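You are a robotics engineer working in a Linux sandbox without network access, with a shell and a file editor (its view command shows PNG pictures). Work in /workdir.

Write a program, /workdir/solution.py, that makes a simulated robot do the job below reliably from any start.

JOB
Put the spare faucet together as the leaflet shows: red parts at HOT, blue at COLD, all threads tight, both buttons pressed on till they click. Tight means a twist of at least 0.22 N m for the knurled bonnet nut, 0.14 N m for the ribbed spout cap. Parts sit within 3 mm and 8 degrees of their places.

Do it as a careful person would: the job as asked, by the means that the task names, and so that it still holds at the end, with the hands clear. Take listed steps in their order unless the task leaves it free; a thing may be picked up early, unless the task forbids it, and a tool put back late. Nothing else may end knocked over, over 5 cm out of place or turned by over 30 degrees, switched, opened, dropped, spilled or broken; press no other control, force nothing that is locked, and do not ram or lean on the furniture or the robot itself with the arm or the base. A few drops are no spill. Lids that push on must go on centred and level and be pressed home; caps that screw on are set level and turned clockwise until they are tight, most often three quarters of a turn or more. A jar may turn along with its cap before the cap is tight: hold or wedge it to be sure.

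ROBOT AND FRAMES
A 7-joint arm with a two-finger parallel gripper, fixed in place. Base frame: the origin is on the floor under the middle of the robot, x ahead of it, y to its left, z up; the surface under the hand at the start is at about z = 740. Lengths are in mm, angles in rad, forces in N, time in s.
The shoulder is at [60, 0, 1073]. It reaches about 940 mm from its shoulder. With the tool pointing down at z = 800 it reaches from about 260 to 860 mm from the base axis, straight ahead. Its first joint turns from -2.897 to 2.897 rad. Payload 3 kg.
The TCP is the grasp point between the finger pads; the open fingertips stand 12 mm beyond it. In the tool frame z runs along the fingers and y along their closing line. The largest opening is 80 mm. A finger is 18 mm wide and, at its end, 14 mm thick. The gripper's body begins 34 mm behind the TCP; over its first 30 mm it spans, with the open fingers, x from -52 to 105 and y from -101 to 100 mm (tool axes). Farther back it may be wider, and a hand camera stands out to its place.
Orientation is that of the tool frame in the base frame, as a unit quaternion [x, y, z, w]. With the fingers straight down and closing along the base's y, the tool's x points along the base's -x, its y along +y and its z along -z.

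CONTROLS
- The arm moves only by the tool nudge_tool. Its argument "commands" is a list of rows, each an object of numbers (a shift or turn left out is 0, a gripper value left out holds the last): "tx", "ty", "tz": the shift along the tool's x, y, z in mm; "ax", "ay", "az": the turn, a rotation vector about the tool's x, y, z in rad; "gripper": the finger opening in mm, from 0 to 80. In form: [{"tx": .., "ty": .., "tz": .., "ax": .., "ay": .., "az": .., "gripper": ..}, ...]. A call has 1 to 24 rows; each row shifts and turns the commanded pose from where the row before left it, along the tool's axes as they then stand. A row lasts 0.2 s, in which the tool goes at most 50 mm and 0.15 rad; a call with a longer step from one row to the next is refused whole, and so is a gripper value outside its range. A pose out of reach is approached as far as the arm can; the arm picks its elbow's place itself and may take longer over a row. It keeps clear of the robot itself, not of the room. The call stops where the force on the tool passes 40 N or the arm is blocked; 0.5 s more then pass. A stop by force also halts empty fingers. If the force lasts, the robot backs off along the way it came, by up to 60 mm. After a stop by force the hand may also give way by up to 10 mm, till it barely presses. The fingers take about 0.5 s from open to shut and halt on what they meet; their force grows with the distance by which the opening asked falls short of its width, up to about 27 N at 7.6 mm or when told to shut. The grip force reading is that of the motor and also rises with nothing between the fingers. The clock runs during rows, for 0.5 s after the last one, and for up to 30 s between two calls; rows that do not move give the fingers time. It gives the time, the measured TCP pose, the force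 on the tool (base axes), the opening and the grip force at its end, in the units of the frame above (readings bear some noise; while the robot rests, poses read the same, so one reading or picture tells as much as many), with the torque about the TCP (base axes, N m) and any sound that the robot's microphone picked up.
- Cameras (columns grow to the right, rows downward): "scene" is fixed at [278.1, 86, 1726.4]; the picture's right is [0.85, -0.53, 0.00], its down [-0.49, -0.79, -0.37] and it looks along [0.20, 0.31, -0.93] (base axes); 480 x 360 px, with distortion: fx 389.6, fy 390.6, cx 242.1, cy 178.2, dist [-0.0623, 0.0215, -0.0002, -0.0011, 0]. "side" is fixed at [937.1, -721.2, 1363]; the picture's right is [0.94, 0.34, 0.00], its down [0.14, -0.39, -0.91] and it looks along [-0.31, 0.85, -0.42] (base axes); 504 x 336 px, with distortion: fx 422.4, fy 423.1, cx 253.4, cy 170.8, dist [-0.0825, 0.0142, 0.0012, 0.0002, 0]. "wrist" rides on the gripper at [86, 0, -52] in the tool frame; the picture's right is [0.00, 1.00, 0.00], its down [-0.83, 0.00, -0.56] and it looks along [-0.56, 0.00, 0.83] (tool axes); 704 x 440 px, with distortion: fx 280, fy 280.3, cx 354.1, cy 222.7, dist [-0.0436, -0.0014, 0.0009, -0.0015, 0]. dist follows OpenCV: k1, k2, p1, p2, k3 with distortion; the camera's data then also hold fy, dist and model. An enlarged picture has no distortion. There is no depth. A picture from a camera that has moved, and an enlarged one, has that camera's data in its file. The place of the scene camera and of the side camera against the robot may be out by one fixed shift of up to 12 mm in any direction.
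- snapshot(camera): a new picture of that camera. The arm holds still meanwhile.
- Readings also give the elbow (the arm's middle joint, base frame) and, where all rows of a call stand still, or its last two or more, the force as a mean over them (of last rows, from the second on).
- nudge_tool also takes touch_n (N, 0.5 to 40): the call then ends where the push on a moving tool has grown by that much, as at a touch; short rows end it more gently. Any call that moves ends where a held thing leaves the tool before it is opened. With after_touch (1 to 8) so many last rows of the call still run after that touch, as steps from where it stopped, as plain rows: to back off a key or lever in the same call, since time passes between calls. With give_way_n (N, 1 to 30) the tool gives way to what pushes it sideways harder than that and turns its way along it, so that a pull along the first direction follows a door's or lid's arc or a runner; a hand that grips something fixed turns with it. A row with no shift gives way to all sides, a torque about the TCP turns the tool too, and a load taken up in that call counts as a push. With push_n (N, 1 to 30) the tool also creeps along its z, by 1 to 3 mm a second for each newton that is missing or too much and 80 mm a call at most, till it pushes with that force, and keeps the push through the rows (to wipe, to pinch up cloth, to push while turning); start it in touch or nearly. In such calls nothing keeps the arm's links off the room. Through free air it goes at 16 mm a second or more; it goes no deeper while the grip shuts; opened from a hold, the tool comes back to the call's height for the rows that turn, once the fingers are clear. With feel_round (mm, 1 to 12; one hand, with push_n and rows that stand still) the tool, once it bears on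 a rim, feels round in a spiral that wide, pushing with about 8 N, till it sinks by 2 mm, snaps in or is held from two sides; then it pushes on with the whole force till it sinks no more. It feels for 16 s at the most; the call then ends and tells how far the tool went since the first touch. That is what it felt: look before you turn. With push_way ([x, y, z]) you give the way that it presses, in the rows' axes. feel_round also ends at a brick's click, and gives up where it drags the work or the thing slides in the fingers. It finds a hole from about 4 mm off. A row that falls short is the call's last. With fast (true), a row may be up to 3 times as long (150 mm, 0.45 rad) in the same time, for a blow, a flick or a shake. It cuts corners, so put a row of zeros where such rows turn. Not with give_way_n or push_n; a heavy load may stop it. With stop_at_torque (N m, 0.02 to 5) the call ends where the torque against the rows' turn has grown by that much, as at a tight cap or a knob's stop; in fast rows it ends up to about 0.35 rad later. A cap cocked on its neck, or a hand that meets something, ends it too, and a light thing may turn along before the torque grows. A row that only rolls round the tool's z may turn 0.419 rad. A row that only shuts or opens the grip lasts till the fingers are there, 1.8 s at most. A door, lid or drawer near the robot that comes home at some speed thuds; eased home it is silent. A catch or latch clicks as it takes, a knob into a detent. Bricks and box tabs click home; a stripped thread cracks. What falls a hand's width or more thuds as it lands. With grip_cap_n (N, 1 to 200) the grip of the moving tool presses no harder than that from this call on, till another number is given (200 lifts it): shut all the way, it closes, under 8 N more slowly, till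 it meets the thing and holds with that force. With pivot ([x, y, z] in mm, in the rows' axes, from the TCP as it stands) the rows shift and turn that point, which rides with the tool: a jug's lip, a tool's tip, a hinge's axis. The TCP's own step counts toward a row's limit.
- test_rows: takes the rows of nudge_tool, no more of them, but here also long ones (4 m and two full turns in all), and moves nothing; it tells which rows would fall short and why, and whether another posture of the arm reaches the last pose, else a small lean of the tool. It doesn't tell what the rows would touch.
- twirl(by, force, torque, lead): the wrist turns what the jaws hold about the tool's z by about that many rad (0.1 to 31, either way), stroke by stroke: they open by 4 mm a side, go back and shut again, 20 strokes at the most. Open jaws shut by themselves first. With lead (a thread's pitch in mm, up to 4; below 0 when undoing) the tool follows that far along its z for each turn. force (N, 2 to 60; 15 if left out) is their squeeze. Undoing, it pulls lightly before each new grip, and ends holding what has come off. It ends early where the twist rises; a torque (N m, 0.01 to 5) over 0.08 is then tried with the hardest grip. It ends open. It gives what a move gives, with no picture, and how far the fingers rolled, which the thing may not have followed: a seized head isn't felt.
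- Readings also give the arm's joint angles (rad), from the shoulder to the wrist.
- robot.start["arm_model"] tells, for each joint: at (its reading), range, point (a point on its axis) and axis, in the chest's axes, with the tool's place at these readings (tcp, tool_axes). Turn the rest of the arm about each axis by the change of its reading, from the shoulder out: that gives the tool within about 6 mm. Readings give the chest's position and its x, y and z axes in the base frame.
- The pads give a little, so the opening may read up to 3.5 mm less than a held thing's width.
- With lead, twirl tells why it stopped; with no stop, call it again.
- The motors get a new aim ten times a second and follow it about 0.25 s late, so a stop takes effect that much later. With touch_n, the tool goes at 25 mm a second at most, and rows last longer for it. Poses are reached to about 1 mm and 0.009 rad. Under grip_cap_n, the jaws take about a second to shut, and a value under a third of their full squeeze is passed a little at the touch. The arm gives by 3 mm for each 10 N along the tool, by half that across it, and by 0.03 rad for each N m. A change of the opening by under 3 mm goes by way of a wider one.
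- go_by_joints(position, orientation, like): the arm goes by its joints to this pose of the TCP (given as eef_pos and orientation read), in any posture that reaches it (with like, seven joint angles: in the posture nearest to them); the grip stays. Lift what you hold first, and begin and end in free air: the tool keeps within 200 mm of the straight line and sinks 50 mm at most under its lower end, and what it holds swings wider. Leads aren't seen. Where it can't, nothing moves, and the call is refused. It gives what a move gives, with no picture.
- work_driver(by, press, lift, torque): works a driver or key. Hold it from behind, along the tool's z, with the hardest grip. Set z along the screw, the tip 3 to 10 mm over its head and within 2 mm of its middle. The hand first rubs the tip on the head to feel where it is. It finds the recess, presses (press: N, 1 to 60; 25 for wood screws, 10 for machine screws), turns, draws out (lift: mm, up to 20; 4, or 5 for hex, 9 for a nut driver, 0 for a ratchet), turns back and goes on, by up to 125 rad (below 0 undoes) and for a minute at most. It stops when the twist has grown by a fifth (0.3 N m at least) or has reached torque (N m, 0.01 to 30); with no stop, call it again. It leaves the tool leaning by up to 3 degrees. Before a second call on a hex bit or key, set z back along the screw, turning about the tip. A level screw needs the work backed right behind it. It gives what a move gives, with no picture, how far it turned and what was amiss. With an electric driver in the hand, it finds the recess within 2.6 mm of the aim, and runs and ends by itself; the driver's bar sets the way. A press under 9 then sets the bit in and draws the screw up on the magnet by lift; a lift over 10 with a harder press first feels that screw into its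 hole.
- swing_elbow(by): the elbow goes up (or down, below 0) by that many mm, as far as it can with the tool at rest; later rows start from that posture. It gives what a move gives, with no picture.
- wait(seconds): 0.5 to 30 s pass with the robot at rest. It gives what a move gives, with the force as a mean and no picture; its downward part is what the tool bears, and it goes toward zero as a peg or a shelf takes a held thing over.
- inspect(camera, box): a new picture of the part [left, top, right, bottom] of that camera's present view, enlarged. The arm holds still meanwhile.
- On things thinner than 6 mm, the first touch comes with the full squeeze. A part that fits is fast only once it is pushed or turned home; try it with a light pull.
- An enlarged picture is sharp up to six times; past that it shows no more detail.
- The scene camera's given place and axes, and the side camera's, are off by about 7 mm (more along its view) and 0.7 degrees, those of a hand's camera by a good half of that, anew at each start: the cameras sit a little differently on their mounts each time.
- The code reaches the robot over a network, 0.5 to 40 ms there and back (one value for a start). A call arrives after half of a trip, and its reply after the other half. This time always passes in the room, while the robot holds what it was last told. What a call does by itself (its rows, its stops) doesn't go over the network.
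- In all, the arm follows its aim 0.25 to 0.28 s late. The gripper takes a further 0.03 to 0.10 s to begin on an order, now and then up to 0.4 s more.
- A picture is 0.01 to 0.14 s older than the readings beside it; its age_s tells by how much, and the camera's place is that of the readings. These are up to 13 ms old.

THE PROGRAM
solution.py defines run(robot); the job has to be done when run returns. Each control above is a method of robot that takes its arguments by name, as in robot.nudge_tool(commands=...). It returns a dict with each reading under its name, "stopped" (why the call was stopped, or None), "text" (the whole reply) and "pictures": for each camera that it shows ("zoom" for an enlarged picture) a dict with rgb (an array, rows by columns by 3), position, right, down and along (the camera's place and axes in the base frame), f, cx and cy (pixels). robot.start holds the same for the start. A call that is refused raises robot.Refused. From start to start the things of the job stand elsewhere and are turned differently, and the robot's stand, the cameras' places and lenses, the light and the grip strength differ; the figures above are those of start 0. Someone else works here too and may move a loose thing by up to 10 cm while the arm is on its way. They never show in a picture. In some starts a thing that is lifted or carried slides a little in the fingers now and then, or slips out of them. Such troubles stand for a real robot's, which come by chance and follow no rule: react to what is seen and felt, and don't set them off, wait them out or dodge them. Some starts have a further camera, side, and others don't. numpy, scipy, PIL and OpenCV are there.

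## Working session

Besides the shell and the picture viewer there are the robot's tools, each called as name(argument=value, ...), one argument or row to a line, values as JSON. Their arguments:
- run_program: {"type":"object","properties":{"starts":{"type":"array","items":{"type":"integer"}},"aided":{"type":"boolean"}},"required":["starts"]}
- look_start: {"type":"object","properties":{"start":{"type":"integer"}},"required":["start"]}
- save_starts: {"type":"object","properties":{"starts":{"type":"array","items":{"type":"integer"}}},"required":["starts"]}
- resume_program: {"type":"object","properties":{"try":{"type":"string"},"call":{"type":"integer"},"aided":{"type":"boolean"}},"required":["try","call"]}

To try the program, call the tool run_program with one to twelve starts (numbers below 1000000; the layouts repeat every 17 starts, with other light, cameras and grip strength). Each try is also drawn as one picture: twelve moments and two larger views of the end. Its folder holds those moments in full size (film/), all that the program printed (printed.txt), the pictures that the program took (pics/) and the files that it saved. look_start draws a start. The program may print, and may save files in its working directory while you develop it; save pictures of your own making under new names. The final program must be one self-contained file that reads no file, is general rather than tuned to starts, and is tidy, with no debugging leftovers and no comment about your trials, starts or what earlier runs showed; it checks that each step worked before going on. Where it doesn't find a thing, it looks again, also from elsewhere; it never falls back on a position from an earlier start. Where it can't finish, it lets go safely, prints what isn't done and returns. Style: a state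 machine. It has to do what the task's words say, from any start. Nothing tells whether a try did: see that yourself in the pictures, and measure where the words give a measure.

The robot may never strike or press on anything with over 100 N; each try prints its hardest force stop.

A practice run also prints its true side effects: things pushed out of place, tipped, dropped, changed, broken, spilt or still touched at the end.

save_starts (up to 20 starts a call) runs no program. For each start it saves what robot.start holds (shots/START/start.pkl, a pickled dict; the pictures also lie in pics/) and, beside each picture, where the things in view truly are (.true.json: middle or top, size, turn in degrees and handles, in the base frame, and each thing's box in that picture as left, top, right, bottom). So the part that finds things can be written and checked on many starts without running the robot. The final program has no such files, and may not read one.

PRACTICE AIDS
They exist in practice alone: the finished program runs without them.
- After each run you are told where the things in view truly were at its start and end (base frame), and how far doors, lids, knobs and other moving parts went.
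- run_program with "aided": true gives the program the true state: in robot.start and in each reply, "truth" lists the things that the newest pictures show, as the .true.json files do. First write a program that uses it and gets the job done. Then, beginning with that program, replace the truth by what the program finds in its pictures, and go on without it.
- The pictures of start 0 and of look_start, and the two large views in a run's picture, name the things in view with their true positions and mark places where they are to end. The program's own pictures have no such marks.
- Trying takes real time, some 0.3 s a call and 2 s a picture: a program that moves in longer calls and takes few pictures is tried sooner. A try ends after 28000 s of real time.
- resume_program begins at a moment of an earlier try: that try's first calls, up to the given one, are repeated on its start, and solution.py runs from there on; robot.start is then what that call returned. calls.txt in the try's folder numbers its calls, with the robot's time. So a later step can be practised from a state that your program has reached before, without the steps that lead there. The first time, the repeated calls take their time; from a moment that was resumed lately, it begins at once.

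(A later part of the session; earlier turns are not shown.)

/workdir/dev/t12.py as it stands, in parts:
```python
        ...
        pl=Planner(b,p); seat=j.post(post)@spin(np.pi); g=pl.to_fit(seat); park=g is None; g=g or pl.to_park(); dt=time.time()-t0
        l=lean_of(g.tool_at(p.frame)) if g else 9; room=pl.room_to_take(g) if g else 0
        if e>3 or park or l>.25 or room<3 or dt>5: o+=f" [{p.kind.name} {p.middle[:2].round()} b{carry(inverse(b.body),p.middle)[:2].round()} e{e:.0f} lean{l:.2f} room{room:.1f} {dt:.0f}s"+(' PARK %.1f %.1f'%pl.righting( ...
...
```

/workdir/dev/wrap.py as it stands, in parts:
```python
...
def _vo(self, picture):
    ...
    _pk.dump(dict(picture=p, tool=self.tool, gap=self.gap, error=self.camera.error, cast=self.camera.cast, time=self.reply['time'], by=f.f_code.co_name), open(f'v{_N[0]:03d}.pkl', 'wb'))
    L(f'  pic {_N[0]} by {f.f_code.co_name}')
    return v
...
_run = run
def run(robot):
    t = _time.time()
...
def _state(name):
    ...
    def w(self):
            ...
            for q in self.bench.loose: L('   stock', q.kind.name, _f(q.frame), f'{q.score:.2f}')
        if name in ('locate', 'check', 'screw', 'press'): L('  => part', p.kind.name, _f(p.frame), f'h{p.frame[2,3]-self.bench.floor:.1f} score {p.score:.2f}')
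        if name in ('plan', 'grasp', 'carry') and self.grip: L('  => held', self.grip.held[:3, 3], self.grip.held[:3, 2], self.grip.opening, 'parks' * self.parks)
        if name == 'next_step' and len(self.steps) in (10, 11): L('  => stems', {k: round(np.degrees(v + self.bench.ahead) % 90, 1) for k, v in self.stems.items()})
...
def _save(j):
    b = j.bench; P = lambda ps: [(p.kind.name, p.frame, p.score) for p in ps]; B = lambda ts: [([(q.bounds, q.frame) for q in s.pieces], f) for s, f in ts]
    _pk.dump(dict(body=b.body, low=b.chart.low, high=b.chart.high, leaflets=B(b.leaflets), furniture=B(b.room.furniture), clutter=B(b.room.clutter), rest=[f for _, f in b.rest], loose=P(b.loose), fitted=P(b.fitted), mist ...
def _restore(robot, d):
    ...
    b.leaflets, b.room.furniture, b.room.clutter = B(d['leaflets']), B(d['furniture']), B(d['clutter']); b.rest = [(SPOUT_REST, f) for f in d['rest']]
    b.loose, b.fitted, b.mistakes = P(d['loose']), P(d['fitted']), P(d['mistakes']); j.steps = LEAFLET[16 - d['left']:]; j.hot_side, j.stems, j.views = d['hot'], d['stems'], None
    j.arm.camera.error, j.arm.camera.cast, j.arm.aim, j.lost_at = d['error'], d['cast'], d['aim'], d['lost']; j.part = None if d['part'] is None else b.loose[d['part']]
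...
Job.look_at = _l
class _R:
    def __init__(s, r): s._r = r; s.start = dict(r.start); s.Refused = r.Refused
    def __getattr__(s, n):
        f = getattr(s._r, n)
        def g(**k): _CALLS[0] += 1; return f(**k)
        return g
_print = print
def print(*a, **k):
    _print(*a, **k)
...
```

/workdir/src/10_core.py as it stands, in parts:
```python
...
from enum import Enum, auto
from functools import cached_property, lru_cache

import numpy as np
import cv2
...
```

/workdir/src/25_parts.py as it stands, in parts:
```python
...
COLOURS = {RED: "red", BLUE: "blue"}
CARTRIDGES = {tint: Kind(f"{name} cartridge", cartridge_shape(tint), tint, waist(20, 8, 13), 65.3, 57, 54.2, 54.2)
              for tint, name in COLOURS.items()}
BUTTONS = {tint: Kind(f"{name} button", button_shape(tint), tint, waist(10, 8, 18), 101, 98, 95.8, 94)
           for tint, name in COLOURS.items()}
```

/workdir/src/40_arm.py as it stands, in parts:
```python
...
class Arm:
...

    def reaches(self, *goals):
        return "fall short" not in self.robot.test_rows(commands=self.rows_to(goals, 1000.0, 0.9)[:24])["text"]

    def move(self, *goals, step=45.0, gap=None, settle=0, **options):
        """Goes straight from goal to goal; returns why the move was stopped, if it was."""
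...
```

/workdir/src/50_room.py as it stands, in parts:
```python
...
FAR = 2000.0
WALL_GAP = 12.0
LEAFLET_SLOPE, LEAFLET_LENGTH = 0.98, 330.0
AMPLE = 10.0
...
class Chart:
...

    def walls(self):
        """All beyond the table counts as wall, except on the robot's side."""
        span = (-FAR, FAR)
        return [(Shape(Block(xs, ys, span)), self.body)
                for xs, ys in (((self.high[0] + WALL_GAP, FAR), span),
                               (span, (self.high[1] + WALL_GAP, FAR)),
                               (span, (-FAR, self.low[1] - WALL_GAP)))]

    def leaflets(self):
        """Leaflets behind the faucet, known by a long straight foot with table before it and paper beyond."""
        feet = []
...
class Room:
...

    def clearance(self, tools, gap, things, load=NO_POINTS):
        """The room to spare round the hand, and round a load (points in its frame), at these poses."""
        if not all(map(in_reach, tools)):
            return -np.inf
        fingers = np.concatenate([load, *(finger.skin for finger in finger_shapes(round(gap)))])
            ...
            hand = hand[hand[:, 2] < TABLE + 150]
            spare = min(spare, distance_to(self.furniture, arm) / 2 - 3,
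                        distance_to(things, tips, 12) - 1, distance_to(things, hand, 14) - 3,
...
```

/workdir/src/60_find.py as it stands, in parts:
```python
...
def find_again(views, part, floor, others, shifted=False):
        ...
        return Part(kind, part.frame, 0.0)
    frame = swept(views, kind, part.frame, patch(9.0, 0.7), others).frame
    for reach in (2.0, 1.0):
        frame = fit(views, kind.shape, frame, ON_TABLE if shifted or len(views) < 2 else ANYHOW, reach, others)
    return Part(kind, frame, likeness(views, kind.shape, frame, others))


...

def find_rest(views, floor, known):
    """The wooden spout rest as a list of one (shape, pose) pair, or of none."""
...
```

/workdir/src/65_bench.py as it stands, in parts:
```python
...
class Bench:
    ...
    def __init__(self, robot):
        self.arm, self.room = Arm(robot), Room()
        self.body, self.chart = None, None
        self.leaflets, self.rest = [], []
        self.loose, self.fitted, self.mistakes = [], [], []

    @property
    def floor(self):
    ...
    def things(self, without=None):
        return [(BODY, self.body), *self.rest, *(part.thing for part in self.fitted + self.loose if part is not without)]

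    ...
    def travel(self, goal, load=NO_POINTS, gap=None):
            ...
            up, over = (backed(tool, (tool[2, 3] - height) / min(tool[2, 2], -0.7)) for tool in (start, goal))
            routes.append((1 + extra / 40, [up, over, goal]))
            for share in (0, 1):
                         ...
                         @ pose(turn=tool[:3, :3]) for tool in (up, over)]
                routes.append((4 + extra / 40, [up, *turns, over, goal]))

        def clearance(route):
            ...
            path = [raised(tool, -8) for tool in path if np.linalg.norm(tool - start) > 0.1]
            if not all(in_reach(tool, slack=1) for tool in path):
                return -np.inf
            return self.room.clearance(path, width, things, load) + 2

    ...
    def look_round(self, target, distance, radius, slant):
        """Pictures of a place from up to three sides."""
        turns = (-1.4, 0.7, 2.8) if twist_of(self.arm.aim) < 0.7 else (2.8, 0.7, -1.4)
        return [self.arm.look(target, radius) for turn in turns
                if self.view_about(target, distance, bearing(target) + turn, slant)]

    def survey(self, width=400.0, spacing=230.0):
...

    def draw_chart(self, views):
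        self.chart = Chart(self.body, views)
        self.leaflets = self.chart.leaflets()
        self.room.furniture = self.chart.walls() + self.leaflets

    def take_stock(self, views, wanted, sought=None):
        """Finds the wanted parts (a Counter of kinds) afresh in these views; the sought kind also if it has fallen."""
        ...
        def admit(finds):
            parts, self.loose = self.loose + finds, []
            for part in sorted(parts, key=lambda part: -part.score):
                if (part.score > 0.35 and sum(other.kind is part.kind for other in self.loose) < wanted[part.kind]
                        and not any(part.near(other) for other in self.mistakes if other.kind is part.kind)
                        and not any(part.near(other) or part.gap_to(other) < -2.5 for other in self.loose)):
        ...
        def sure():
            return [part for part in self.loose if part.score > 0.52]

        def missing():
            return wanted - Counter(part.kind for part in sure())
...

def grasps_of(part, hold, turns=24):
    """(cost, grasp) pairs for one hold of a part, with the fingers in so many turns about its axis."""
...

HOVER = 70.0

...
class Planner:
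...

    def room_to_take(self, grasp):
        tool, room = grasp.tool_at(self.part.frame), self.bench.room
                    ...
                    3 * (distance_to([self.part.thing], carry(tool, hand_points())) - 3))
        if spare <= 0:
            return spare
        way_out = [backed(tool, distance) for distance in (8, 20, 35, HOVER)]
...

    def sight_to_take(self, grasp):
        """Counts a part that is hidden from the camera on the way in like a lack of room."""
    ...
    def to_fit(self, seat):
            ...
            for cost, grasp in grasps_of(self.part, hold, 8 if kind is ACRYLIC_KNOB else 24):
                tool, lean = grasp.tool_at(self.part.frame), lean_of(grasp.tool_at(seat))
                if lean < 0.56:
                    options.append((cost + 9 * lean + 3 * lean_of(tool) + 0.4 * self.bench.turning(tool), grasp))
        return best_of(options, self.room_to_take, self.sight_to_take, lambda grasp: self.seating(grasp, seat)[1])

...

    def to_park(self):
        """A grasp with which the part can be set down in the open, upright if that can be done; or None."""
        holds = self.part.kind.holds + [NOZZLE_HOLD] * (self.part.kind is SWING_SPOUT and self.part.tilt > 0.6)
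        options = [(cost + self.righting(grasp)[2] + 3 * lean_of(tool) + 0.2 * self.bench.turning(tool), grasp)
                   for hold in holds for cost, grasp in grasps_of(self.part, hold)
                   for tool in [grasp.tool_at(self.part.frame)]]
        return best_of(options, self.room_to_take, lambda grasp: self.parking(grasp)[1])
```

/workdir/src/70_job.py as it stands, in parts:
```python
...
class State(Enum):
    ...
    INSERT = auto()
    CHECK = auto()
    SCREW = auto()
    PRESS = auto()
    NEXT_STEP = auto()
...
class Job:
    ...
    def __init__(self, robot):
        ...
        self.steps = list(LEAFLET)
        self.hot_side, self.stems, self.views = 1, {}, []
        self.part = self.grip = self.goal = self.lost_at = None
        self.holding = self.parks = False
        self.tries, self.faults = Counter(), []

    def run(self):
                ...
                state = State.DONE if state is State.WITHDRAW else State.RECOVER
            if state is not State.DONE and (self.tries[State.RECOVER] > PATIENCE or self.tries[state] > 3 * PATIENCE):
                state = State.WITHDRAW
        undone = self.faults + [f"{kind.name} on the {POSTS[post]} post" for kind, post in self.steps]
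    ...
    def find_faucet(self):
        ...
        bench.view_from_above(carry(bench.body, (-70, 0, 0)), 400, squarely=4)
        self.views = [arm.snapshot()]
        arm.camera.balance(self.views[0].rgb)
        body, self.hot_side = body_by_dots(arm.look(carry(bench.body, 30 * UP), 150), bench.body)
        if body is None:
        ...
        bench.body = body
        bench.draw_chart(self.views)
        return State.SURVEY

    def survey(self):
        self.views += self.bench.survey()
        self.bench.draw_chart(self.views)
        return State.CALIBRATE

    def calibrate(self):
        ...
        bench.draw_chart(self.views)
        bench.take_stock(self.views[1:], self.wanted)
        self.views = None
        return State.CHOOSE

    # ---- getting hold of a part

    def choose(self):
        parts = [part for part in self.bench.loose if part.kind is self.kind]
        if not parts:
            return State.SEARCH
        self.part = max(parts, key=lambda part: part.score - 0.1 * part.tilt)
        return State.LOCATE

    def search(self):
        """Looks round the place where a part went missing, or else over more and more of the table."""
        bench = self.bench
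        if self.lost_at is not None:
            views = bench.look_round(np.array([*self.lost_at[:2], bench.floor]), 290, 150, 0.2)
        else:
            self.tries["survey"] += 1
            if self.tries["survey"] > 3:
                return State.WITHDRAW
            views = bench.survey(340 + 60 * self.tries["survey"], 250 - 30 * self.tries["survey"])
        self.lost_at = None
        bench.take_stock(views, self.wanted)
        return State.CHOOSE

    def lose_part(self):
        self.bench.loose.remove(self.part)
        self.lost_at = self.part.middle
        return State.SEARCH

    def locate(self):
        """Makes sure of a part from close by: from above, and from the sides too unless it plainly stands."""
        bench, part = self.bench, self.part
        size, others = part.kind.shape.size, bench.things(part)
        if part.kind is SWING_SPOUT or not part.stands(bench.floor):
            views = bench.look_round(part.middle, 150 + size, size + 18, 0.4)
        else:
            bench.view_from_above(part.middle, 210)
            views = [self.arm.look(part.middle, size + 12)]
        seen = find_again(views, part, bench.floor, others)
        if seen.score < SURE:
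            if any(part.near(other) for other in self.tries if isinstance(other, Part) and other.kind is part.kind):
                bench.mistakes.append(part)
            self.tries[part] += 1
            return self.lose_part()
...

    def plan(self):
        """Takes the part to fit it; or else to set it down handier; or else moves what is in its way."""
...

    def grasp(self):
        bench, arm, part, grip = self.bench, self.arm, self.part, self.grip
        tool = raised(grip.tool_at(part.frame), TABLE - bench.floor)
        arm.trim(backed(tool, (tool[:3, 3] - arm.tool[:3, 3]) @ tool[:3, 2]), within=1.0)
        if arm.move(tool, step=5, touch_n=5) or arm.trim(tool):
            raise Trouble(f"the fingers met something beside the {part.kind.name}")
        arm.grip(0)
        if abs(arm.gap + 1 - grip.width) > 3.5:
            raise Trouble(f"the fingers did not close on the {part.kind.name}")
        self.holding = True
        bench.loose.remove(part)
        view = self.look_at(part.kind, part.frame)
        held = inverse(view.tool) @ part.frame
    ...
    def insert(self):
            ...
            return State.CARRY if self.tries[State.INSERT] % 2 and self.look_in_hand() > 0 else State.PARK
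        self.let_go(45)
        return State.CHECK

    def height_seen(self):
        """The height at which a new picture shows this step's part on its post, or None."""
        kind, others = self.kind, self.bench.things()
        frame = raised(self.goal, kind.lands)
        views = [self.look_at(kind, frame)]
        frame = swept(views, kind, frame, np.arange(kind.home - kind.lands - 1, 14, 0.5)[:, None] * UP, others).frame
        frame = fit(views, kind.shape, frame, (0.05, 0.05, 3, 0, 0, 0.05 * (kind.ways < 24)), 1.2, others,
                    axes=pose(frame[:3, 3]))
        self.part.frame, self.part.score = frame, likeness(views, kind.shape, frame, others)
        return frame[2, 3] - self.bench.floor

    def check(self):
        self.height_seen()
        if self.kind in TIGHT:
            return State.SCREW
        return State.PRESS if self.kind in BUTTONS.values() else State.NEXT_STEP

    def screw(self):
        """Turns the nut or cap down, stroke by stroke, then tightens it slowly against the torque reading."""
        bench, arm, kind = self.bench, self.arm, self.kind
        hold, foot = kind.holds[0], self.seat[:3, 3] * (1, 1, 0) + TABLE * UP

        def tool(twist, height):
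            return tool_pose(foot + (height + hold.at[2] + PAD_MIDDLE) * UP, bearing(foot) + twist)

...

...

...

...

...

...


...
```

```bash
cd /workdir; python3 - <<'EOF'
exec(open('/workdir/dev/ed.py').read())
# room
sub(50,"WALL_GAP = 12.0\n","WALL_GAP, RAIL_GAP, RAIL_HEIGHT = 19.0, 2.0, 105.0\n")
between(50,"    def walls(self):","    def leaflets(",'''    def walls(self):
        """All beyond the table counts as a wall with a rail on it, except on the robot's side."""
        span = (-FAR, FAR)
        return [(Shape(Block(xs, ys, (bottom, FAR))), self.body)
                for gap, bottom in ((WALL_GAP, -FAR), (RAIL_GAP, RAIL_HEIGHT))
                for xs, ys in (((self.high[0] + gap, FAR), span),
                               (span, (self.high[1] + gap, FAR)),
                               (span, (-FAR, self.low[1] - gap)))]

''')
sub(50,"distance_to(self.furniture, arm) / 2 - 3,","(distance_to(self.furniture, arm) - 2) / 3,")
# bench
sub(65,'''        self.body, self.chart = None, None
        self.leaflets, self.rest = [], []
        self.loose, self.fitted, self.mistakes = [], [], []
''','''        self.body, self.chart = None, None
        self.charted, self.leaflets, self.rest = [], [], []
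        self.loose, self.fitted = [], []
        self.mirages, self.bad_grasps = [], []
''')
sub(65,'''        return [(BODY, self.body), *self.rest, *(part.thing for part in self.fitted + self.loose if part is not without)]''',
'''        parts = [part.thing for part in self.fitted + self.loose if part is not without]
        return [(BODY, self.body), *self.rest, *parts]''')
sub(65,"routes.append((1 + extra / 40, [up, over, goal]))","routes.append((0.5 + extra / 80, [up, over, goal]))")
sub(65,"routes.append((4 + extra / 40, [up, *turns, over, goal]))","routes.append((2 + extra / 80, [up, *turns, over, goal]))")
sub(65,"return self.room.clearance(path, width, things, load) + 2","return self.room.clearance(path, width, things, load, least=-1) + 1")
sub(50,'''    def clearance(self, tools, gap, things, load=NO_POINTS):
        """The room to spare round the hand, and round a load (points in its frame), at these poses."""
        if not all(map(in_reach, tools)):
            return -np.inf''','''    def clearance(self, tools, gap, things, load=NO_POINTS, least=0):
        """The room to spare round the hand, and round a load (points in its frame), at these poses."""
        if not all(in_reach(tool, slack=1) for tool in tools):
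            return -np.inf''')
sub(50,"            if spare <= 0:\n                break","            if spare <= least:\n                break")
sub(65,'''            if not all(in_reach(tool, slack=1) for tool in path):
                return -np.inf
''','')
sub(65,'''    def draw_chart(self, views):
        self.chart = Chart(self.body, views)''','''    def draw_chart(self, views):
        """Draws the chart anew, with these further views."""
        self.charted += views
        self.chart = Chart(self.body, self.charted)''')
sub(65,"and not any(part.near(other) for other in self.mistakes if other.kind is part.kind)","and sum(part.near(other) for other in self.mirages if other.kind is part.kind) < 2")
sub(65,"for part in sorted(parts, key=lambda part: -part.score):\n                if (part.score > 0.35","for part in sorted(parts, key=self.trust, reverse=True):\n                if (self.trust(part) > 0.35")
sub(65,"if part.score > 0.52]\n\n        def missing","if self.trust(part) > 0.52]\n\n        def missing")
sub(65,'''    def take_stock(self''','''    def trust(self, part):
        """A find's score, less the further it lies from the faucet, where other kits may be."""
        return part.score - np.interp(np.linalg.norm(part.middle - self.body[:3, 3]), (420, 540), (0, 0.2))

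    def take_stock(self''')
between(65,"def grasps_of(","HOVER = 70.0",'''def grasps_of(part, hold, turns=24, skews=(0.0,)):
    """(cost, grasp) pairs for one hold of a part: in so many turns about its axis, and so far askew to it."""
    at, axis = carry(part.frame, hold.at), part.frame[:3, :3] @ hold.axis
    upright = abs(axis[2]) > 0.99
    across = part.frame[:3, 1] if upright else unit(np.cross(UP, axis))
    depth = hold.depth if upright else min(hold.depth, 6.0)
    deepest = max(at[2] + depth - FINGERTIP - 1.0 if abs(axis[2]) > 0.7 else 0, TABLE + 1.8)
    options = []
    for angle, skew, pitch in product(np.arange(turns) * 2 * np.pi / turns, skews, 0.095 * np.arange(-7, 10)):
        closing = unit(pose(turn=angle * axis)[:3, :3] @ across + skew * axis)
        if abs(closing[2]) > 0.52:
            continue
        down = unit(closing[2] * closing - UP)
        tool = pose(at, np.array([np.cross(closing, down), closing, down]).T) @ pose(turn=(0, pitch, 0))
        tool = backed(tool, depth)
        for cost, wider in ((0.0, 14), (2.5, 7)) if in_reach(tool) and in_reach(backed(tool, HOVER)) else ():
            lift = max(deepest - lowest(tool, hold.width + wider)[0], 0)
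            grasp = Grasp(inverse(pose(lift * down / down[2]) @ tool) @ part.frame, hold.width, hold.width + wider)
            if lift < 7:
                options.append((cost + hold.cost + 6 * abs(closing[2]) + 10 * abs(skew), grasp))
    return options


''')
between(65,"    def to_park(",None,'''    def to_park(self):
        """A grasp with which the part can be set down in the open, upright if that can be done; or None."""
        holds = self.part.kind.holds + [NOZZLE_HOLD] * (self.part.kind is SWING_SPOUT and self.part.tilt > 0.6)
        for turns, skews in ((24, [0.0]), (48, [-0.2, -0.1, 0.0, 0.1, 0.2])):
            options = [(cost + self.righting(grasp)[2] + self.awkwardness(grasp), grasp)
                       for hold in holds for cost, grasp in grasps_of(self.part, hold, turns, skews)]
            grasp = best_of(options, self.room_to_take, lambda grasp: self.parking(grasp)[1])
            if grasp or len(options) > 300:
                return grasp
        return None
''')
sub(65,'''                tool, lean = grasp.tool_at(self.part.frame), lean_of(grasp.tool_at(seat))
                if lean < 0.56:
                    options.append((cost + 9 * lean + 3 * lean_of(tool) + 0.4 * self.bench.turning(tool), grasp))
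''','''                lean = lean_of(grasp.tool_at(seat))
                if lean < 0.58:
                    options.append((cost + 9 * lean + self.awkwardness(grasp), grasp))
''')
sub(65,'''    def room_to_take(self''','''    def awkwardness(self, grasp):
        """A cost for leaning and turning the hand, and for coming in as it did when a grasp failed."""
        tool = grasp.tool_at(self.part.frame)
        failures = sum(np.linalg.norm((tool - other) * [60, 60, 60, 1]) < 30 for other in self.bench.bad_grasps)
        return 3 * lean_of(tool) + 0.3 * self.bench.turning(tool) + 6 * failures

    def room_to_take(self''')
sub(10,"from functools import cached_property, lru_cache\n","from functools import cached_property, lru_cache\nfrom itertools import product\n")
sub(40,'''    def reaches(self, *goals):
        return "fall short" not in self.robot.test_rows(commands=self.rows_to(goals, 1000.0, 0.9)[:24])["text"]

''','')
sub(25,'''waist(20, 8, 13), 65.3, 57, 54.2, 54.2)
''','''waist(20, 8, 13),
                         65.3, 57, 54.2, 54.2, ways=4)
''')
sub(65,'''        """Pictures of a place from up to three sides."""
        turns = (-1.4, 0.7, 2.8) if twist_of(self.arm.aim) < 0.7 else (2.8, 0.7, -1.4)
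        return [self.arm.look(target, radius) for turn in turns
                if self.view_about(target, distance, bearing(target) + turn, slant)]
''','''        """Pictures of a place from three sides; where there is no room for that, from two, further off."""
        views = []
        for turns, more in (((-1.3, 0.6, 2.5), 0), ((-0.8, 0.8), 50)):
            for turn in turns[::1 if twist_of(self.arm.aim) < 0.6 else -1] if len(views) < 2 else ():
                if self.view_about(target, distance + more, bearing(target) + turn, slant + more / 200):
                    views.append(self.arm.look(target, radius))
        return views
''')
# job
sub(70,'''        self.hot_side, self.stems, self.views = 1, {}, []
        self.part = self.grip = self.goal = self.lost_at = None
        self.holding = self.parks = False
''','''        self.hot_side, self.stems = 1, {}
        self.part = self.grip = self.goal = self.lost_at = None
        self.holding = self.parks = False
        self.resume = State.FIND_FAUCET
''')
sub(70,"    CHECK = auto()\n","    CHECK = auto()\n    RETAKE = auto()\n")
sub(70,'''        self.views = [arm.snapshot()]
        arm.camera.balance(self.views[0].rgb)
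''','''        view = arm.snapshot()
        arm.camera.balance(view.rgb)
''')
sub(70,'''        bench.draw_chart(self.views)
        return State.SURVEY''','''        bench.draw_chart([view])
        return State.SURVEY''')
sub(70,'''        self.views += self.bench.survey()
        self.bench.draw_chart(self.views)
''','''        self.bench.draw_chart(self.bench.survey())
''')
sub(70,'''        bench.draw_chart(self.views)
        bench.take_stock(self.views[1:], self.wanted)
        self.views = None
''','''        bench.draw_chart([])
        bench.take_stock(bench.charted[1:], self.wanted)
''')
between(70,"    def choose(self):","    def plan(self):",'''    def choose(self):
        self.resume = State.CHOOSE
        parts = [part for part in self.bench.loose if part.kind is self.kind]
        if not parts or self.lost_at is not None:
            return State.SEARCH
        self.part = max(parts, key=lambda part: self.bench.trust(part) - 0.1 * part.tilt)
        return State.LOCATE

    def search(self):
        """Looks round the place where a part went missing, or else over more and more of the table."""
        bench = self.bench
        if self.lost_at is not None:
            target, self.lost_at = np.array([*self.lost_at[:2], bench.floor]), None
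            bench.take_stock(bench.look_round(target, 290, 150, 0.2), self.wanted, self.part.kind)
            return State.CHOOSE
        self.tries[State.SURVEY] += 1
        rounds = self.tries[State.SURVEY]
        if rounds > 4:
            print(f"SEARCH: no {self.kind.name} is to be found")
            return State.WITHDRAW
        views = bench.survey(340 + 60 * rounds, 240 - 20 * rounds)
        bench.draw_chart(views)
        bench.take_stock(views, self.wanted, self.kind)
        return State.CHOOSE

    def lose_part(self):
        self.bench.loose.remove(self.part)
        self.lost_at = self.part.middle
        return State.SEARCH

    def locate(self):
        """Makes sure of a part, and of how it lies, from close by."""
        bench, part = self.bench, self.part
        size, others = part.kind.shape.size, bench.things(part)
        views = bench.look_round(part.middle, 150 + size, size + 14, 0.42)
        if distance_to(bench.chart.walls()[:1], part.middle[None], 150) < 150:
            bench.draw_chart([self.arm.snapshot()])
        seen = find_again(views, part, bench.floor, others)
        if seen.score < SURE:
            bench.mirages.append(part)
            return self.lose_part()
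        part.frame, part.score = seen.frame, seen.score
        if part.kind.ways == 4:
            part.frame = quarter_turn(views, KNOB if part.kind is ACRYLIC_KNOB else STEM, part.frame, others)
        return State.PLAN

''')
between(70,"    def height_seen(self):","    def screw(self):",'''    def height_seen(self):
        """The height at which new pictures show this step's part on its post, or None if they don't."""
        bench, kind = self.bench, self.kind
        frame = raised(self.goal, kind.home)
        views = [] if kind is RUBBER_SEAT else [self.look_at(kind, frame)]
        self.part = find_on_post(views, kind, frame, bench.things())
        if self.part.score < SURE:
            middle = carry(frame, kind.shape.middle * UP)
            views = bench.look_round(middle, 185, min(kind.shape.size + 15, 50), 0.1 if kind is RUBBER_SEAT else 0.45)
            self.part = find_on_post(views, kind, frame, bench.things())
        return self.part.frame[2, 3] - bench.floor if self.part.score > SURE - 0.1 else None

    def check(self):
        """Sees whether the part is on its post and has gone down as far as it should."""
        height = self.height_seen()
        if height is None:
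            print(f"CHECK: the {self.kind.name} is not on its post")
            self.lost_at = self.seat[:3, 3]
            return State.SEARCH
        if height > self.kind.lands + 2:
            print(f"CHECK: the {self.kind.name} sits too high")
            return State.RETAKE
        if self.kind in TIGHT:
            return State.SCREW
        return State.PRESS if self.kind in BUTTONS.values() else State.NEXT_STEP

    def retake(self):
        """Takes a part that is stuck on its post, and draws it off."""
        bench, arm = self.bench, self.arm
        tool = raised(self.grip.tool_at(self.part.frame), TABLE - bench.floor)
        bench.travel(backed(tool, HOVER), gap=self.grip.width + 14)
        self.close_on(tool)
        bench.go(self.tool_over(self.kind.meets + 30), step=5)
        return State.CARRY

''')
sub(70,'''        arm.trim(backed(tool, (tool[:3, 3] - arm.tool[:3, 3]) @ tool[:3, 2]), within=1.0)
        if arm.move(tool, step=5, touch_n=5) or arm.trim(tool):
            raise Trouble(f"the fingers met something beside the {part.kind.name}")
        arm.grip(0)
        if abs(arm.gap + 1 - grip.width) > 3.5:
            raise Trouble(f"the fingers did not close on the {part.kind.name}")
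        self.holding = True
        bench.loose.remove(part)
''','''        bench.bad_grasps.append(tool)
        self.close_on(tool)
        bench.bad_grasps.pop()
        bench.loose.remove(part)
''')
sub(70,'''    def grasp(self):
        bench, arm, part, grip = self.bench, self.arm, self.part, self.grip
''','''    def close_on(self, tool):
        """Goes gently along the fingers to a pose, and shuts them on the part."""
        arm, name = self.arm, self.part.kind.name
        arm.trim(backed(tool, (tool[:3, 3] - arm.tool[:3, 3]) @ tool[:3, 2]), within=1.0)
        if arm.move(tool, step=5, touch_n=5) or arm.trim(tool):
            raise Trouble(f"the fingers met something beside the {name}")
        arm.grip(0)
        if abs(arm.gap + 1 - self.grip.width) > 3.5:
            raise Trouble(f"the fingers did not close on the {name}")
        self.holding = True

    def grasp(self):
        bench, part, grip = self.bench, self.part, self.grip
''')
sub(70,'''        self.let_go(45)
        return State.CHECK''','''        self.resume = State.CHECK
        self.let_go(45)
        return State.CHECK''')
sub(70,"self.wanted)\n        return State.CHOOSE\n\n    # ---- putting","self.wanted, part.kind)\n        return State.CHOOSE\n\n    # ---- putting")
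between(70,"    def aim_spout(self):","def run(robot)",'''    def aim_spout(self):
        """Swings the spout back to the labels' side if it has turned along with its cap."""
        bench, arm = self.bench, self.arm
        self.resume = State.AIM_SPOUT
        self.part = next(part for part in bench.fitted if part.kind is SWING_SPOUT)
        home = raised(self.post(MIDDLE) @ spin(np.pi), SWING_SPOUT.home)
        bench.view_from_above(carry(home, (40, 0, 30)), 260)
        self.part.frame = find_swung(arm.snapshot(), home, bench.things(self.part))
        swung = turn_of(inverse(home) @ self.part.frame)[2]
        if abs(swung) < 0.02:
            return State.WITHDRAW
        planner = Planner(bench, self.part)
        self.grip = best_of([(cost + planner.awkwardness(grasp), grasp)
                             for cost, grasp in grasps_of(self.part, TUBE_HOLDS[-2])
                             if in_reach(grasp.tool_at(home))], planner.room_for_hand)
        if self.grip is None:
            raise Trouble("there is no way to take the spout")
        bench.travel(backed(self.grip.tool_at(self.part.frame), HOVER), gap=self.grip.opening)
        self.close_on(self.grip.tool_at(self.part.frame))
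        self.holding = False
        bench.go(*(self.grip.tool_at(home @ spin(np.sign(swung) * angle))
                   for angle in spaced(0, abs(swung), 0.04)[::-1]), settle=1)
        arm.trim(self.grip.tool_at(home))
        self.let_go(HOVER)
        return State.AIM_SPOUT

    # ---- when something goes wrong, and at the end

    def recover(self):
        """Frees the hand, sees whether it still holds its part, and takes the job up from there."""
        arm = self.arm
        arm.call("wait", seconds=0.5)
        if self.holding and arm.gap < 2:
            self.holding, self.lost_at, self.resume = False, arm.tool[:3, 3], State.CHOOSE
        if not self.holding:
            arm.grip(arm.gap + 9)
        arm.move(backed(arm.aim, np.clip(TABLE + 170 - arm.tool[2, 3], 1, 100)), step=5, touch_n=15)
        return State.PARK if self.holding else self.resume

    def withdraw(self):
        """Sets down what the hand may still hold, and takes the hand out of the way."""
        arm = self.arm
        if self.holding:
            arm.move(raised(arm.aim, TABLE - arm.aim[2, 3]), step=5, touch_n=3)
        self.let_go(HOVER)
        if self.bench.chart:
            self.bench.view_from_above(carry(self.bench.body, (-120, 0, 0)), 380)
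        return State.DONE


''')
sub(70,'''            if state is not State.DONE and (self.tries[State.RECOVER] > PATIENCE or self.tries[state] > 3 * PATIENCE):
''','''            if state is not State.DONE and (self.tries[State.RECOVER] > PATIENCE or self.tries[state] > 2 * PATIENCE):
''')
between(65,"    def room_to_take(","    def sight_to_take(",'''    def room_for_hand(self, grasp):
        tool = grasp.tool_at(self.part.frame)
        way_out = [backed(tool, distance) for distance in (0, 8, 20, 35, HOVER)]
        return min(self.bench.room.clearance(way_out, grasp.opening, self.things),
                   3 * (distance_to([self.part.thing], carry(tool, hand_points())) - 3))

    def room_for_part(self, grasp):
        tool, hull = grasp.tool_at(self.part.frame), self.part.kind.shape.hull
        load = [carry(backed(tool, distance) @ grasp.held, hull) for distance in (8, 20, 35, HOVER)]
        return 4 * distance_to(self.things, np.concatenate(load))

''')
sub(65,"return best_of(options, self.room_to_take, self.sight_to_take, lambda grasp: self.seating(grasp, seat)[1])","return best_of(options, self.room_for_hand, self.room_for_part, self.sight_to_take,\n                       lambda grasp: self.seating(grasp, seat)[1])")
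sub(65,"best_of(options, self.room_to_take, lambda grasp: self.parking","best_of(options, self.room_for_hand, self.room_for_part, lambda grasp: self.parking")
sub(60,"def find_rest(",'''def find_on_post(views, kind, home, others):
    """A part on its post, at the height at which the pictures bear it out best."""
    if not views:
        return Part(kind, home, 0.0)
    parts = []
    for low in np.arange(-1, kind.meets - kind.home + 3, 8):
        frame = swept(views, kind, home, np.arange(low, low + 8, 0.5)[:, None] * UP, others).frame
        slack = (0.15, 0.15, 3, 0, 0, 0.05 * (kind.ways < 24))
        frame = fit(views, kind.shape, frame, slack, 1.2, others, axes=pose(frame[:3, 3]))
        parts.append(Part(kind, frame, likeness(views, kind.shape, frame, others)))
    return max(parts, key=lambda part: part.score)


def find_swung(view, home, others):
    """The pose of the spout on its post, wherever it has swung."""
    frame = max((home @ spin(angle) for angle in np.arange(-2.5, 2.5, 0.012)),
                key=lambda at: tint_share(view, SPOUT, at) * sweep(view, SPOUT, at, patch(1.0)).max())
    return fit([view], SPOUT, frame, (0.1, 0.1, 0.1, 0, 0, 0.05), 1.5, others, axes=pose(frame[:3, 3]))


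def find_rest(''')
sub(60,'''    frame = swept(views, kind, part.frame, patch(9.0, 0.7), others).frame
    for reach in (2.0, 1.0):
        frame = fit(views, kind.shape, frame, ON_TABLE if shifted or len(views) < 2 else ANYHOW, reach, others)
    return Part(kind, frame, likeness(views, kind.shape, frame, others))
''','''    frame, parts = swept(views, kind, part.frame, patch(9.0, 0.7), others).frame, []
    for slack in (ON_TABLE,) if shifted or len(views) < 2 else (ON_TABLE, ANYHOW):
        for reach in (2.0, 1.0):
            frame = fit(views, kind.shape, frame, slack, reach, others)
        parts.append(Part(kind, frame, likeness(views, kind.shape, frame, others)))
    return parts[0] if part.stands(floor) and parts[0].score > parts[-1].score - 0.1 else parts[-1]
''')
EOF
python3 - <<'EOF'
s=open('/workdir/dev/wrap.py').read()
s=s.replace("mistakes=P(b.mistakes)","mistakes=P(b.mirages)").replace("b.loose, b.fitted, b.mistakes =","b.loose, b.fitted, b.mirages =").replace("j.hot_side, j.stems, j.views = d['hot'], d['stems'], None","j.hot_side, j.stems = d['hot'], d['stems']")
s=s.replace("    L(f'  pic {_N[0]} by {f.f_code.co_name}')","    L(f'  pic {_N[0]} by {f.f_code.co_name}')")
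s=s.replace("        def g(**k): _CALLS[0] += 1; return f(**k)","""        def g(**k):
            _CALLS[0] += 1; r = f(**k)
            if r.get('truth') and r.get('pictures'): _TRUTH[:] = [r['truth']]
            return r""")
s=s.replace("class _R:","""_TRUTH = []
def _true(p):
    if not _TRUTH: return ''
    ts = _TRUTH[0]; ts = ts['things'] if isinstance(ts, dict) else ts
    ts = [t for t in ts if t['name'].endswith(p.kind.name)]
    if not ts: return ''
    t = min(ts, key=lambda t: np.linalg.norm(p.middle - t['centre'])); return f"TRUE d{p.middle - t['centre']} {({k: v for k, v in t.items() if k not in ('name', 'centre', 'box', 'handles', 'boxes')})}"
class _R:""")
s=s.replace("score {p.score:.2f}')\n        if name in ('plan'","score {p.score:.2f}', _true(p))\n        if name in ('plan'")
open('/workdir/dev/wrap.py','w').write(s)
EOF
sed -i 's/pl.room_to_take(g)/pl.room_for_hand(g)/' dev/t12.py
grep -n "truth" dev/base.py dev/e2lib.py | head; python3 -c "
import json;print(json.load(open('/workdir/shots/0/pics/000_scene.true.json'))['things'][:3])"
dev/build.sh dev/wrap.py; timeout 500 python3 dev/t12.py 13 15
```

```text
dev/e2lib.py:2:SKIP=('stopped','text','time','eef_pos','orientation','force','moment','finger_gap','grip_force','joint angles','elbow',"joints allow a turn about the tool's z of",'chest position','chest axes','truth','pictures')
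dev/e2lib.py:10:def truth(a,name,near,tag):
dev/e2lib.py:12:    T=[t for t in a.lastpic['truth'] if t['name']==name]
dev/e2lib.py:13:    if not T: L('  not in truth',name); return None
dev/e2lib.py:14:    t=min(T,key=lambda t:np.linalg.norm(np.array(t['centre'])-near)); L('  truth',tag,t['centre'],t['yaw'],t['tilt']); return t
dev/e2lib.py:18:    t=truth(a,name,c,k+'_0'); p=np.array([*(np.array(t['centre'][:2])+off),740+h])
dev/e2lib.py:21:    truth(a,name,a.p-[0,0,8],k+'_1')
dev/e2lib.py:22:    a.go([*a.p[:2],900],step=25); truth(a,name,a.p-[0,0,8],k+'_2'); show(a,'lifted'); return t
dev/e2lib.py:24:    R=down(yaw); a.go([*P,900],R); a.go([*P,z0],R,step=20); fine(a,np.array([*P,z0]),R); show(a,'over'); truth(a,name,a.p-[0,0,15],k+'_3')
dev/e2lib.py:27:    truth(a,name,a.p-[0,0,15],k+'_4'); q=a.p-[0,0,15]
[{'name': 'rubber seat', 'centre': [662.0, 538.0, 745.0], 'size': [17.0, 17.0, 10.0], 'yaw': 119.0, 'tilt': 0, 'foot_top_z': [740.0, 750.0], 'box': [270, 112, 277, 119]}, {'name': 'red cartridge', 'centre': [667.0, 271.0, 763.0], 'size': [25.0, 25.0, 47.0], 'yaw': -68.0, 'tilt': 0, 'foot_top_z': [740.0, 787.0], 'box': [326, 182, 336, 193]}, {'name': 'chrome bell', 'centre': [486.0, 314.0, 757.0], 'size': [48.0, 48.0, 33.0], 'yaw': 82.0, 'tilt': 0, 'foot_top_z': [740.0, 773.0], 'box': [255, 200, 273, 220]}]
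2200 solution.py
13: [rubber seat [   4. -806.] b[ 196. -251.] e1 lean0.47 room0.2 1s] [acrylic knob [ 556. -372.] b[-238.  302.] e1 lean0.47 room2.0 1s]
15: [rubber seat [604. 425.] b[-106.  269.] e2 lean0.28 room5.7 4s] [red button [814. 424.] b[103. 268.] e2 lean0.66 room0.3 1s PARK 0.0 1.3] [spout [491. 230.] b[-219.   74.] e1 lean0.28 room9.1 1s]
```

run_program(
  starts=[0,8,10],
  aided=true,
)

```text
start 0: the program ran to its end; ended at 1644 s after 1031 calls; force stops 1, the hardest at 40 N; side effects: none; picture: runs/015_start0/film.png
truly, at the start (base frame, mm): rubber seat middle [662.0, 538.0, 745.0], turned 119.0 degrees; red cartridge middle [667.0, 271.0, 763.0], turned -68.0 degrees; chrome bell middle [486.0, 314.0, 757.0], turned 82.0 degrees; acrylic knob middle [682.0, 363.0, 751.0], turned 72.0 degrees; rubber seat middle [404.0, 124.0, 745.0], turned -82.0 degrees; blue cartridge middle [569.0, 501.0, 763.0], turned -129.0 degrees; chrome bell middle [683.0, 105.0, 757.0], turned -69.0 degrees; acrylic knob middle [528.0, -3.0, 751.0], turned 104.0 degrees; brass diverter middle [622.0, 71.0, 755.0], turned -9.0 degrees; nylon ring middle [386.0, 450.0, 744.0], turned 7.0 degrees; swing spout middle [453.0, 225.0, 761.0], turned -79.0 degrees; knurled bonnet nut middle [487.0, 489.0, 747.0], turned 132.0 degrees; red button middle [473.0, 381.0, 747.0], turned 127.0 degrees; knurled bonnet nut middle [541.0, 73.0, 747.0], turned 3.0 degrees; blue button middle [393.0, 74.0, 747.0], turned -173.0 degrees; ribbed spout cap middle [416.0, 520.0, 751.0], turned 48.0 degrees
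truly, at the end (base frame, mm): rubber seat middle [610.0, 154.0, 789.0], turned 121.0 degrees; red cartridge middle [610.0, 357.0, 817.0], turned -90.0 degrees; chrome bell middle [610.0, 153.0, 801.0], turned 66.0 degrees; acrylic knob middle [610.0, 153.0, 829.0], turned 88.0 degrees; rubber seat middle [610.0, 356.0, 789.0], turned -62.0 degrees; blue cartridge middle [610.0, 153.0, 817.0], turned 180.0 degrees; chrome bell middle [610.0, 356.0, 801.0], turned -39.0 degrees; acrylic knob middle [610.0, 357.0, 829.0], turned -178.0 degrees; brass diverter middle [610.0, 255.0, 823.0], turned 6.0 degrees; nylon ring middle [610.0, 255.0, 788.0], turned 8.0 degrees; swing spout middle [532.0, 254.0, 802.0], turned -85.0 degrees; knurled bonnet nut middle [610.0, 153.0, 806.0], turned 89.0 degrees; red button middle [610.0, 357.0, 841.0], turned 113.0 degrees; knurled bonnet nut middle [610.0, 357.0, 806.0], turned 23.0 degrees; blue button middle [610.0, 153.0, 841.0], turned -173.0 degrees; ribbed spout cap middle [416.0, 520.0, 751.0], turned 48.0 degrees
INSERT: the rubber seat did not go on
Not done: spout cap on the middle post
real 1484s cpu 321s pics 300

start 8: the program ran to its end; ended at 67 s after 68 calls; force stops 0; side effects: none; picture: runs/015_start8/film.png
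truly, at the start (base frame, mm): rubber seat middle [422.0, 410.0, 745.0], turned -90.0 degrees; red cartridge middle [543.0, 41.0, 763.0], turned -104.0 degrees; chrome bell middle [778.0, 234.0, 757.0], turned 174.0 degrees; acrylic knob middle [593.0, 305.0, 751.0], turned 62.0 degrees; rubber seat middle [591.0, 385.0, 745.0], turned -105.0 degrees; blue cartridge middle [798.0, 374.0, 763.0], turned -27.0 degrees; chrome bell middle [608.0, 19.0, 757.0], turned -55.0 degrees; acrylic knob middle [521.0, 98.0, 751.0], turned -101.0 degrees; brass diverter middle [596.0, 244.0, 755.0], turned 49.0 degrees; nylon ring middle [415.0, 473.0, 744.0], turned 37.0 degrees; swing spout middle [432.0, 302.0, 761.0], turned 166.0 degrees; knurled bonnet nut middle [599.0, 456.0, 747.0], turned 82.0 degrees; red button middle [545.0, 405.0, 747.0], turned 8.0 degrees; knurled bonnet nut middle [795.0, 168.0, 747.0], turned -116.0 degrees; blue button middle [421.0, 59.0, 747.0], turned -3.0 degrees; ribbed spout cap middle [797.0, 297.0, 751.0], turned 83.0 degrees
truly, at the end (base frame, mm): rubber seat middle [422.0, 410.0, 745.0], turned -90.0 degrees; red cartridge middle [543.0, 41.0, 763.0], turned -104.0 degrees; chrome bell middle [778.0, 234.0, 757.0], turned 174.0 degrees; acrylic knob middle [593.0, 305.0, 751.0], turned 62.0 degrees; rubber seat middle [591.0, 385.0, 745.0], turned -105.0 degrees; blue cartridge middle [798.0, 374.0, 763.0], turned -27.0 degrees; chrome bell middle [608.0, 19.0, 757.0], turned -55.0 degrees; acrylic knob middle [521.0, 98.0, 751.0], turned -101.0 degrees; brass diverter middle [596.0, 244.0, 755.0], turned 49.0 degrees; nylon ring middle [415.0, 473.0, 744.0], turned 37.0 degrees; swing spout middle [432.0, 302.0, 761.0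], turned 166.0 degrees; knurled bonnet nut middle [599.0, 456.0, 747.0], turned 82.0 degrees; red button middle [545.0, 405.0, 747.0], turned 8.0 degrees; knurled bonnet nut middle [795.0, 168.0, 747.0], turned -116.0 degrees; blue button middle [421.0, 59.0, 747.0], turned -3.0 degrees; ribbed spout cap middle [797.0, 297.0, 751.0], turned 83.0 degrees
SURVEY: a move fell short (out of reach)
FIND_FAUCET: a move fell short (out of reach)
FIND_FAUCET: a move fell short (out of reach)
FIND_FAUCET: a move fell short (out of reach)
FIND_FAUCET: a move fell short (out of reach)
FIND_FAUCET: a move fell short (out of reach)
FIND_FAUCET: a move fell short (out of reach)
FIND_FAUCET: a move fell short (out of reach)
FIND_FAUCET: a move fell short (out of reach)
WITHDRAW: a move fell short (out of reach)
Not done: rubber seat on the HOT post; rubber seat on the COLD post; red cartridge on the HOT post; blue cartridge on the COLD post; bonnet nut on the HOT post; bonnet nut on the COLD post; chrome bell on the HOT post; chrome bell on the COLD post; acrylic knob on the HOT post; acrylic knob on the COLD post; red button on the HOT post; blue button on the COLD post; diverter on the middle post; nylon ring on the middle post; spout on the middle post; spout cap on the middle post
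real 52s cpu 4s pics 13

start 10: the program ran to its end; ended at 1010 s after 728 calls; force stops 0; side effects: none; picture: runs/015_start10/film.png
truly, at the start (base frame, mm): rubber seat middle [453.0, 534.0, 745.0], turned -19.0 degrees; red cartridge middle [407.0, 344.0, 763.0], turned 34.0 degrees; chrome bell middle [234.0, 678.0, 757.0], turned -158.0 degrees; acrylic knob middle [66.0, 372.0, 751.0], turned -69.0 degrees; rubber seat middle [166.0, 291.0, 745.0], turned -49.0 degrees; blue cartridge middle [6.0, 487.0, 763.0], turned -41.0 degrees; chrome bell middle [640.0, 364.0, 757.0], turned -135.0 degrees; acrylic knob middle [207.0, 245.0, 751.0], turned 38.0 degrees; brass diverter middle [363.0, 306.0, 755.0], turned 98.0 degrees; nylon ring middle [548.0, 399.0, 744.0], turned 11.0 degrees; swing spout middle [218.0, 376.0, 761.0], turned 125.0 degrees; knurled bonnet nut middle [138.0, 549.0, 747.0], turned 142.0 degrees; red button middle [190.0, 494.0, 747.0], turned 107.0 degrees; knurled bonnet nut middle [333.0, 202.0, 747.0], turned -85.0 degrees; blue button middle [477.0, 286.0, 747.0], turned 179.0 degrees; ribbed spout cap middle [82.0, 518.0, 751.0], turned 32.0 degrees
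truly, at the end (base frame, mm): rubber seat middle [285.0, 577.0, 789.0], turned -11.0 degrees; red cartridge middle [285.0, 577.0, 817.0], turned 42.0 degrees; chrome bell middle [286.0, 577.0, 801.0], turned -159.0 degrees; acrylic knob middle [429.0, 434.0, 829.0], turned -134.0 degrees; rubber seat middle [429.0, 434.0, 789.0], turned -65.0 degrees; blue cartridge middle [429.0, 434.0, 817.0], turned -46.0 degrees; chrome bell middle [429.0, 433.0, 801.0], turned -121.0 degrees; acrylic knob middle [286.0, 577.0, 829.0], turned 43.0 degrees; brass diverter middle [357.0, 505.0, 823.0], turned 113.0 degrees; nylon ring middle [358.0, 506.0, 788.0], turned 54.0 degrees; swing spout middle [307.0, 445.0, 802.0], turned -34.0 degrees; knurled bonnet nut middle [429.0, 434.0, 806.0], turned 102.0 degrees; red button middle [285.0, 577.0, 842.0], turned 107.0 degrees; knurled bonnet nut middle [285.0, 577.0, 806.0], turned -65.0 degrees; blue button middle [429.0, 434.0, 841.0], turned -162.0 degrees; ribbed spout cap middle [82.0, 518.0, 751.0], turned 32.0 degrees
CHECK: the spout is not on its post
d)
    ~~~~~~~~~~~~~~~~^^^^^^^^^^^^^^^^^^^^^^^^^^^^^^^^^^^^^^^^^^^^^^^^^^^^^^^^^^^^^^^^^^^^^^
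  File "solution.py", line 1444, in take_stock
    self.room.clutter = unseen + Chart(self.body, views).clutter(self.things() + self.leaflets)
                                 ~~~~~^^^^^^^^^^^^^^^^^^
  File "solution.py", line 859, in __init__
    top = self.place(blobs_of(opened(self.bare, 5))[0])
                              ~~~~~~^^^^^^^^^^^^^^
  File "solution.py", line 837, in opened
    return cv2.morphologyEx(mask.astype(np.uint8), cv2.MORPH_OPEN, np.ones((size, size), np.uint8)) > 0
           ~~~~~~~~~~~~~~~~^^^^^^^^^^^^^^^^^^^^^^^^^^^^^^^^^^^^^^^^^^^^^^^^^^^^^^^^^^^^^^^^^^^^^^^^
cv2.error: OpenCV(4.12.0) :-1: error: (-5:Bad argument) in function 'morphologyEx'
> Overload resolution failed:
>  - src is not a numpy array, neither a scalar
>  - Expected Ptr<cv::UMat> for argument 'src'


real 943s cpu 132s pics 198
```

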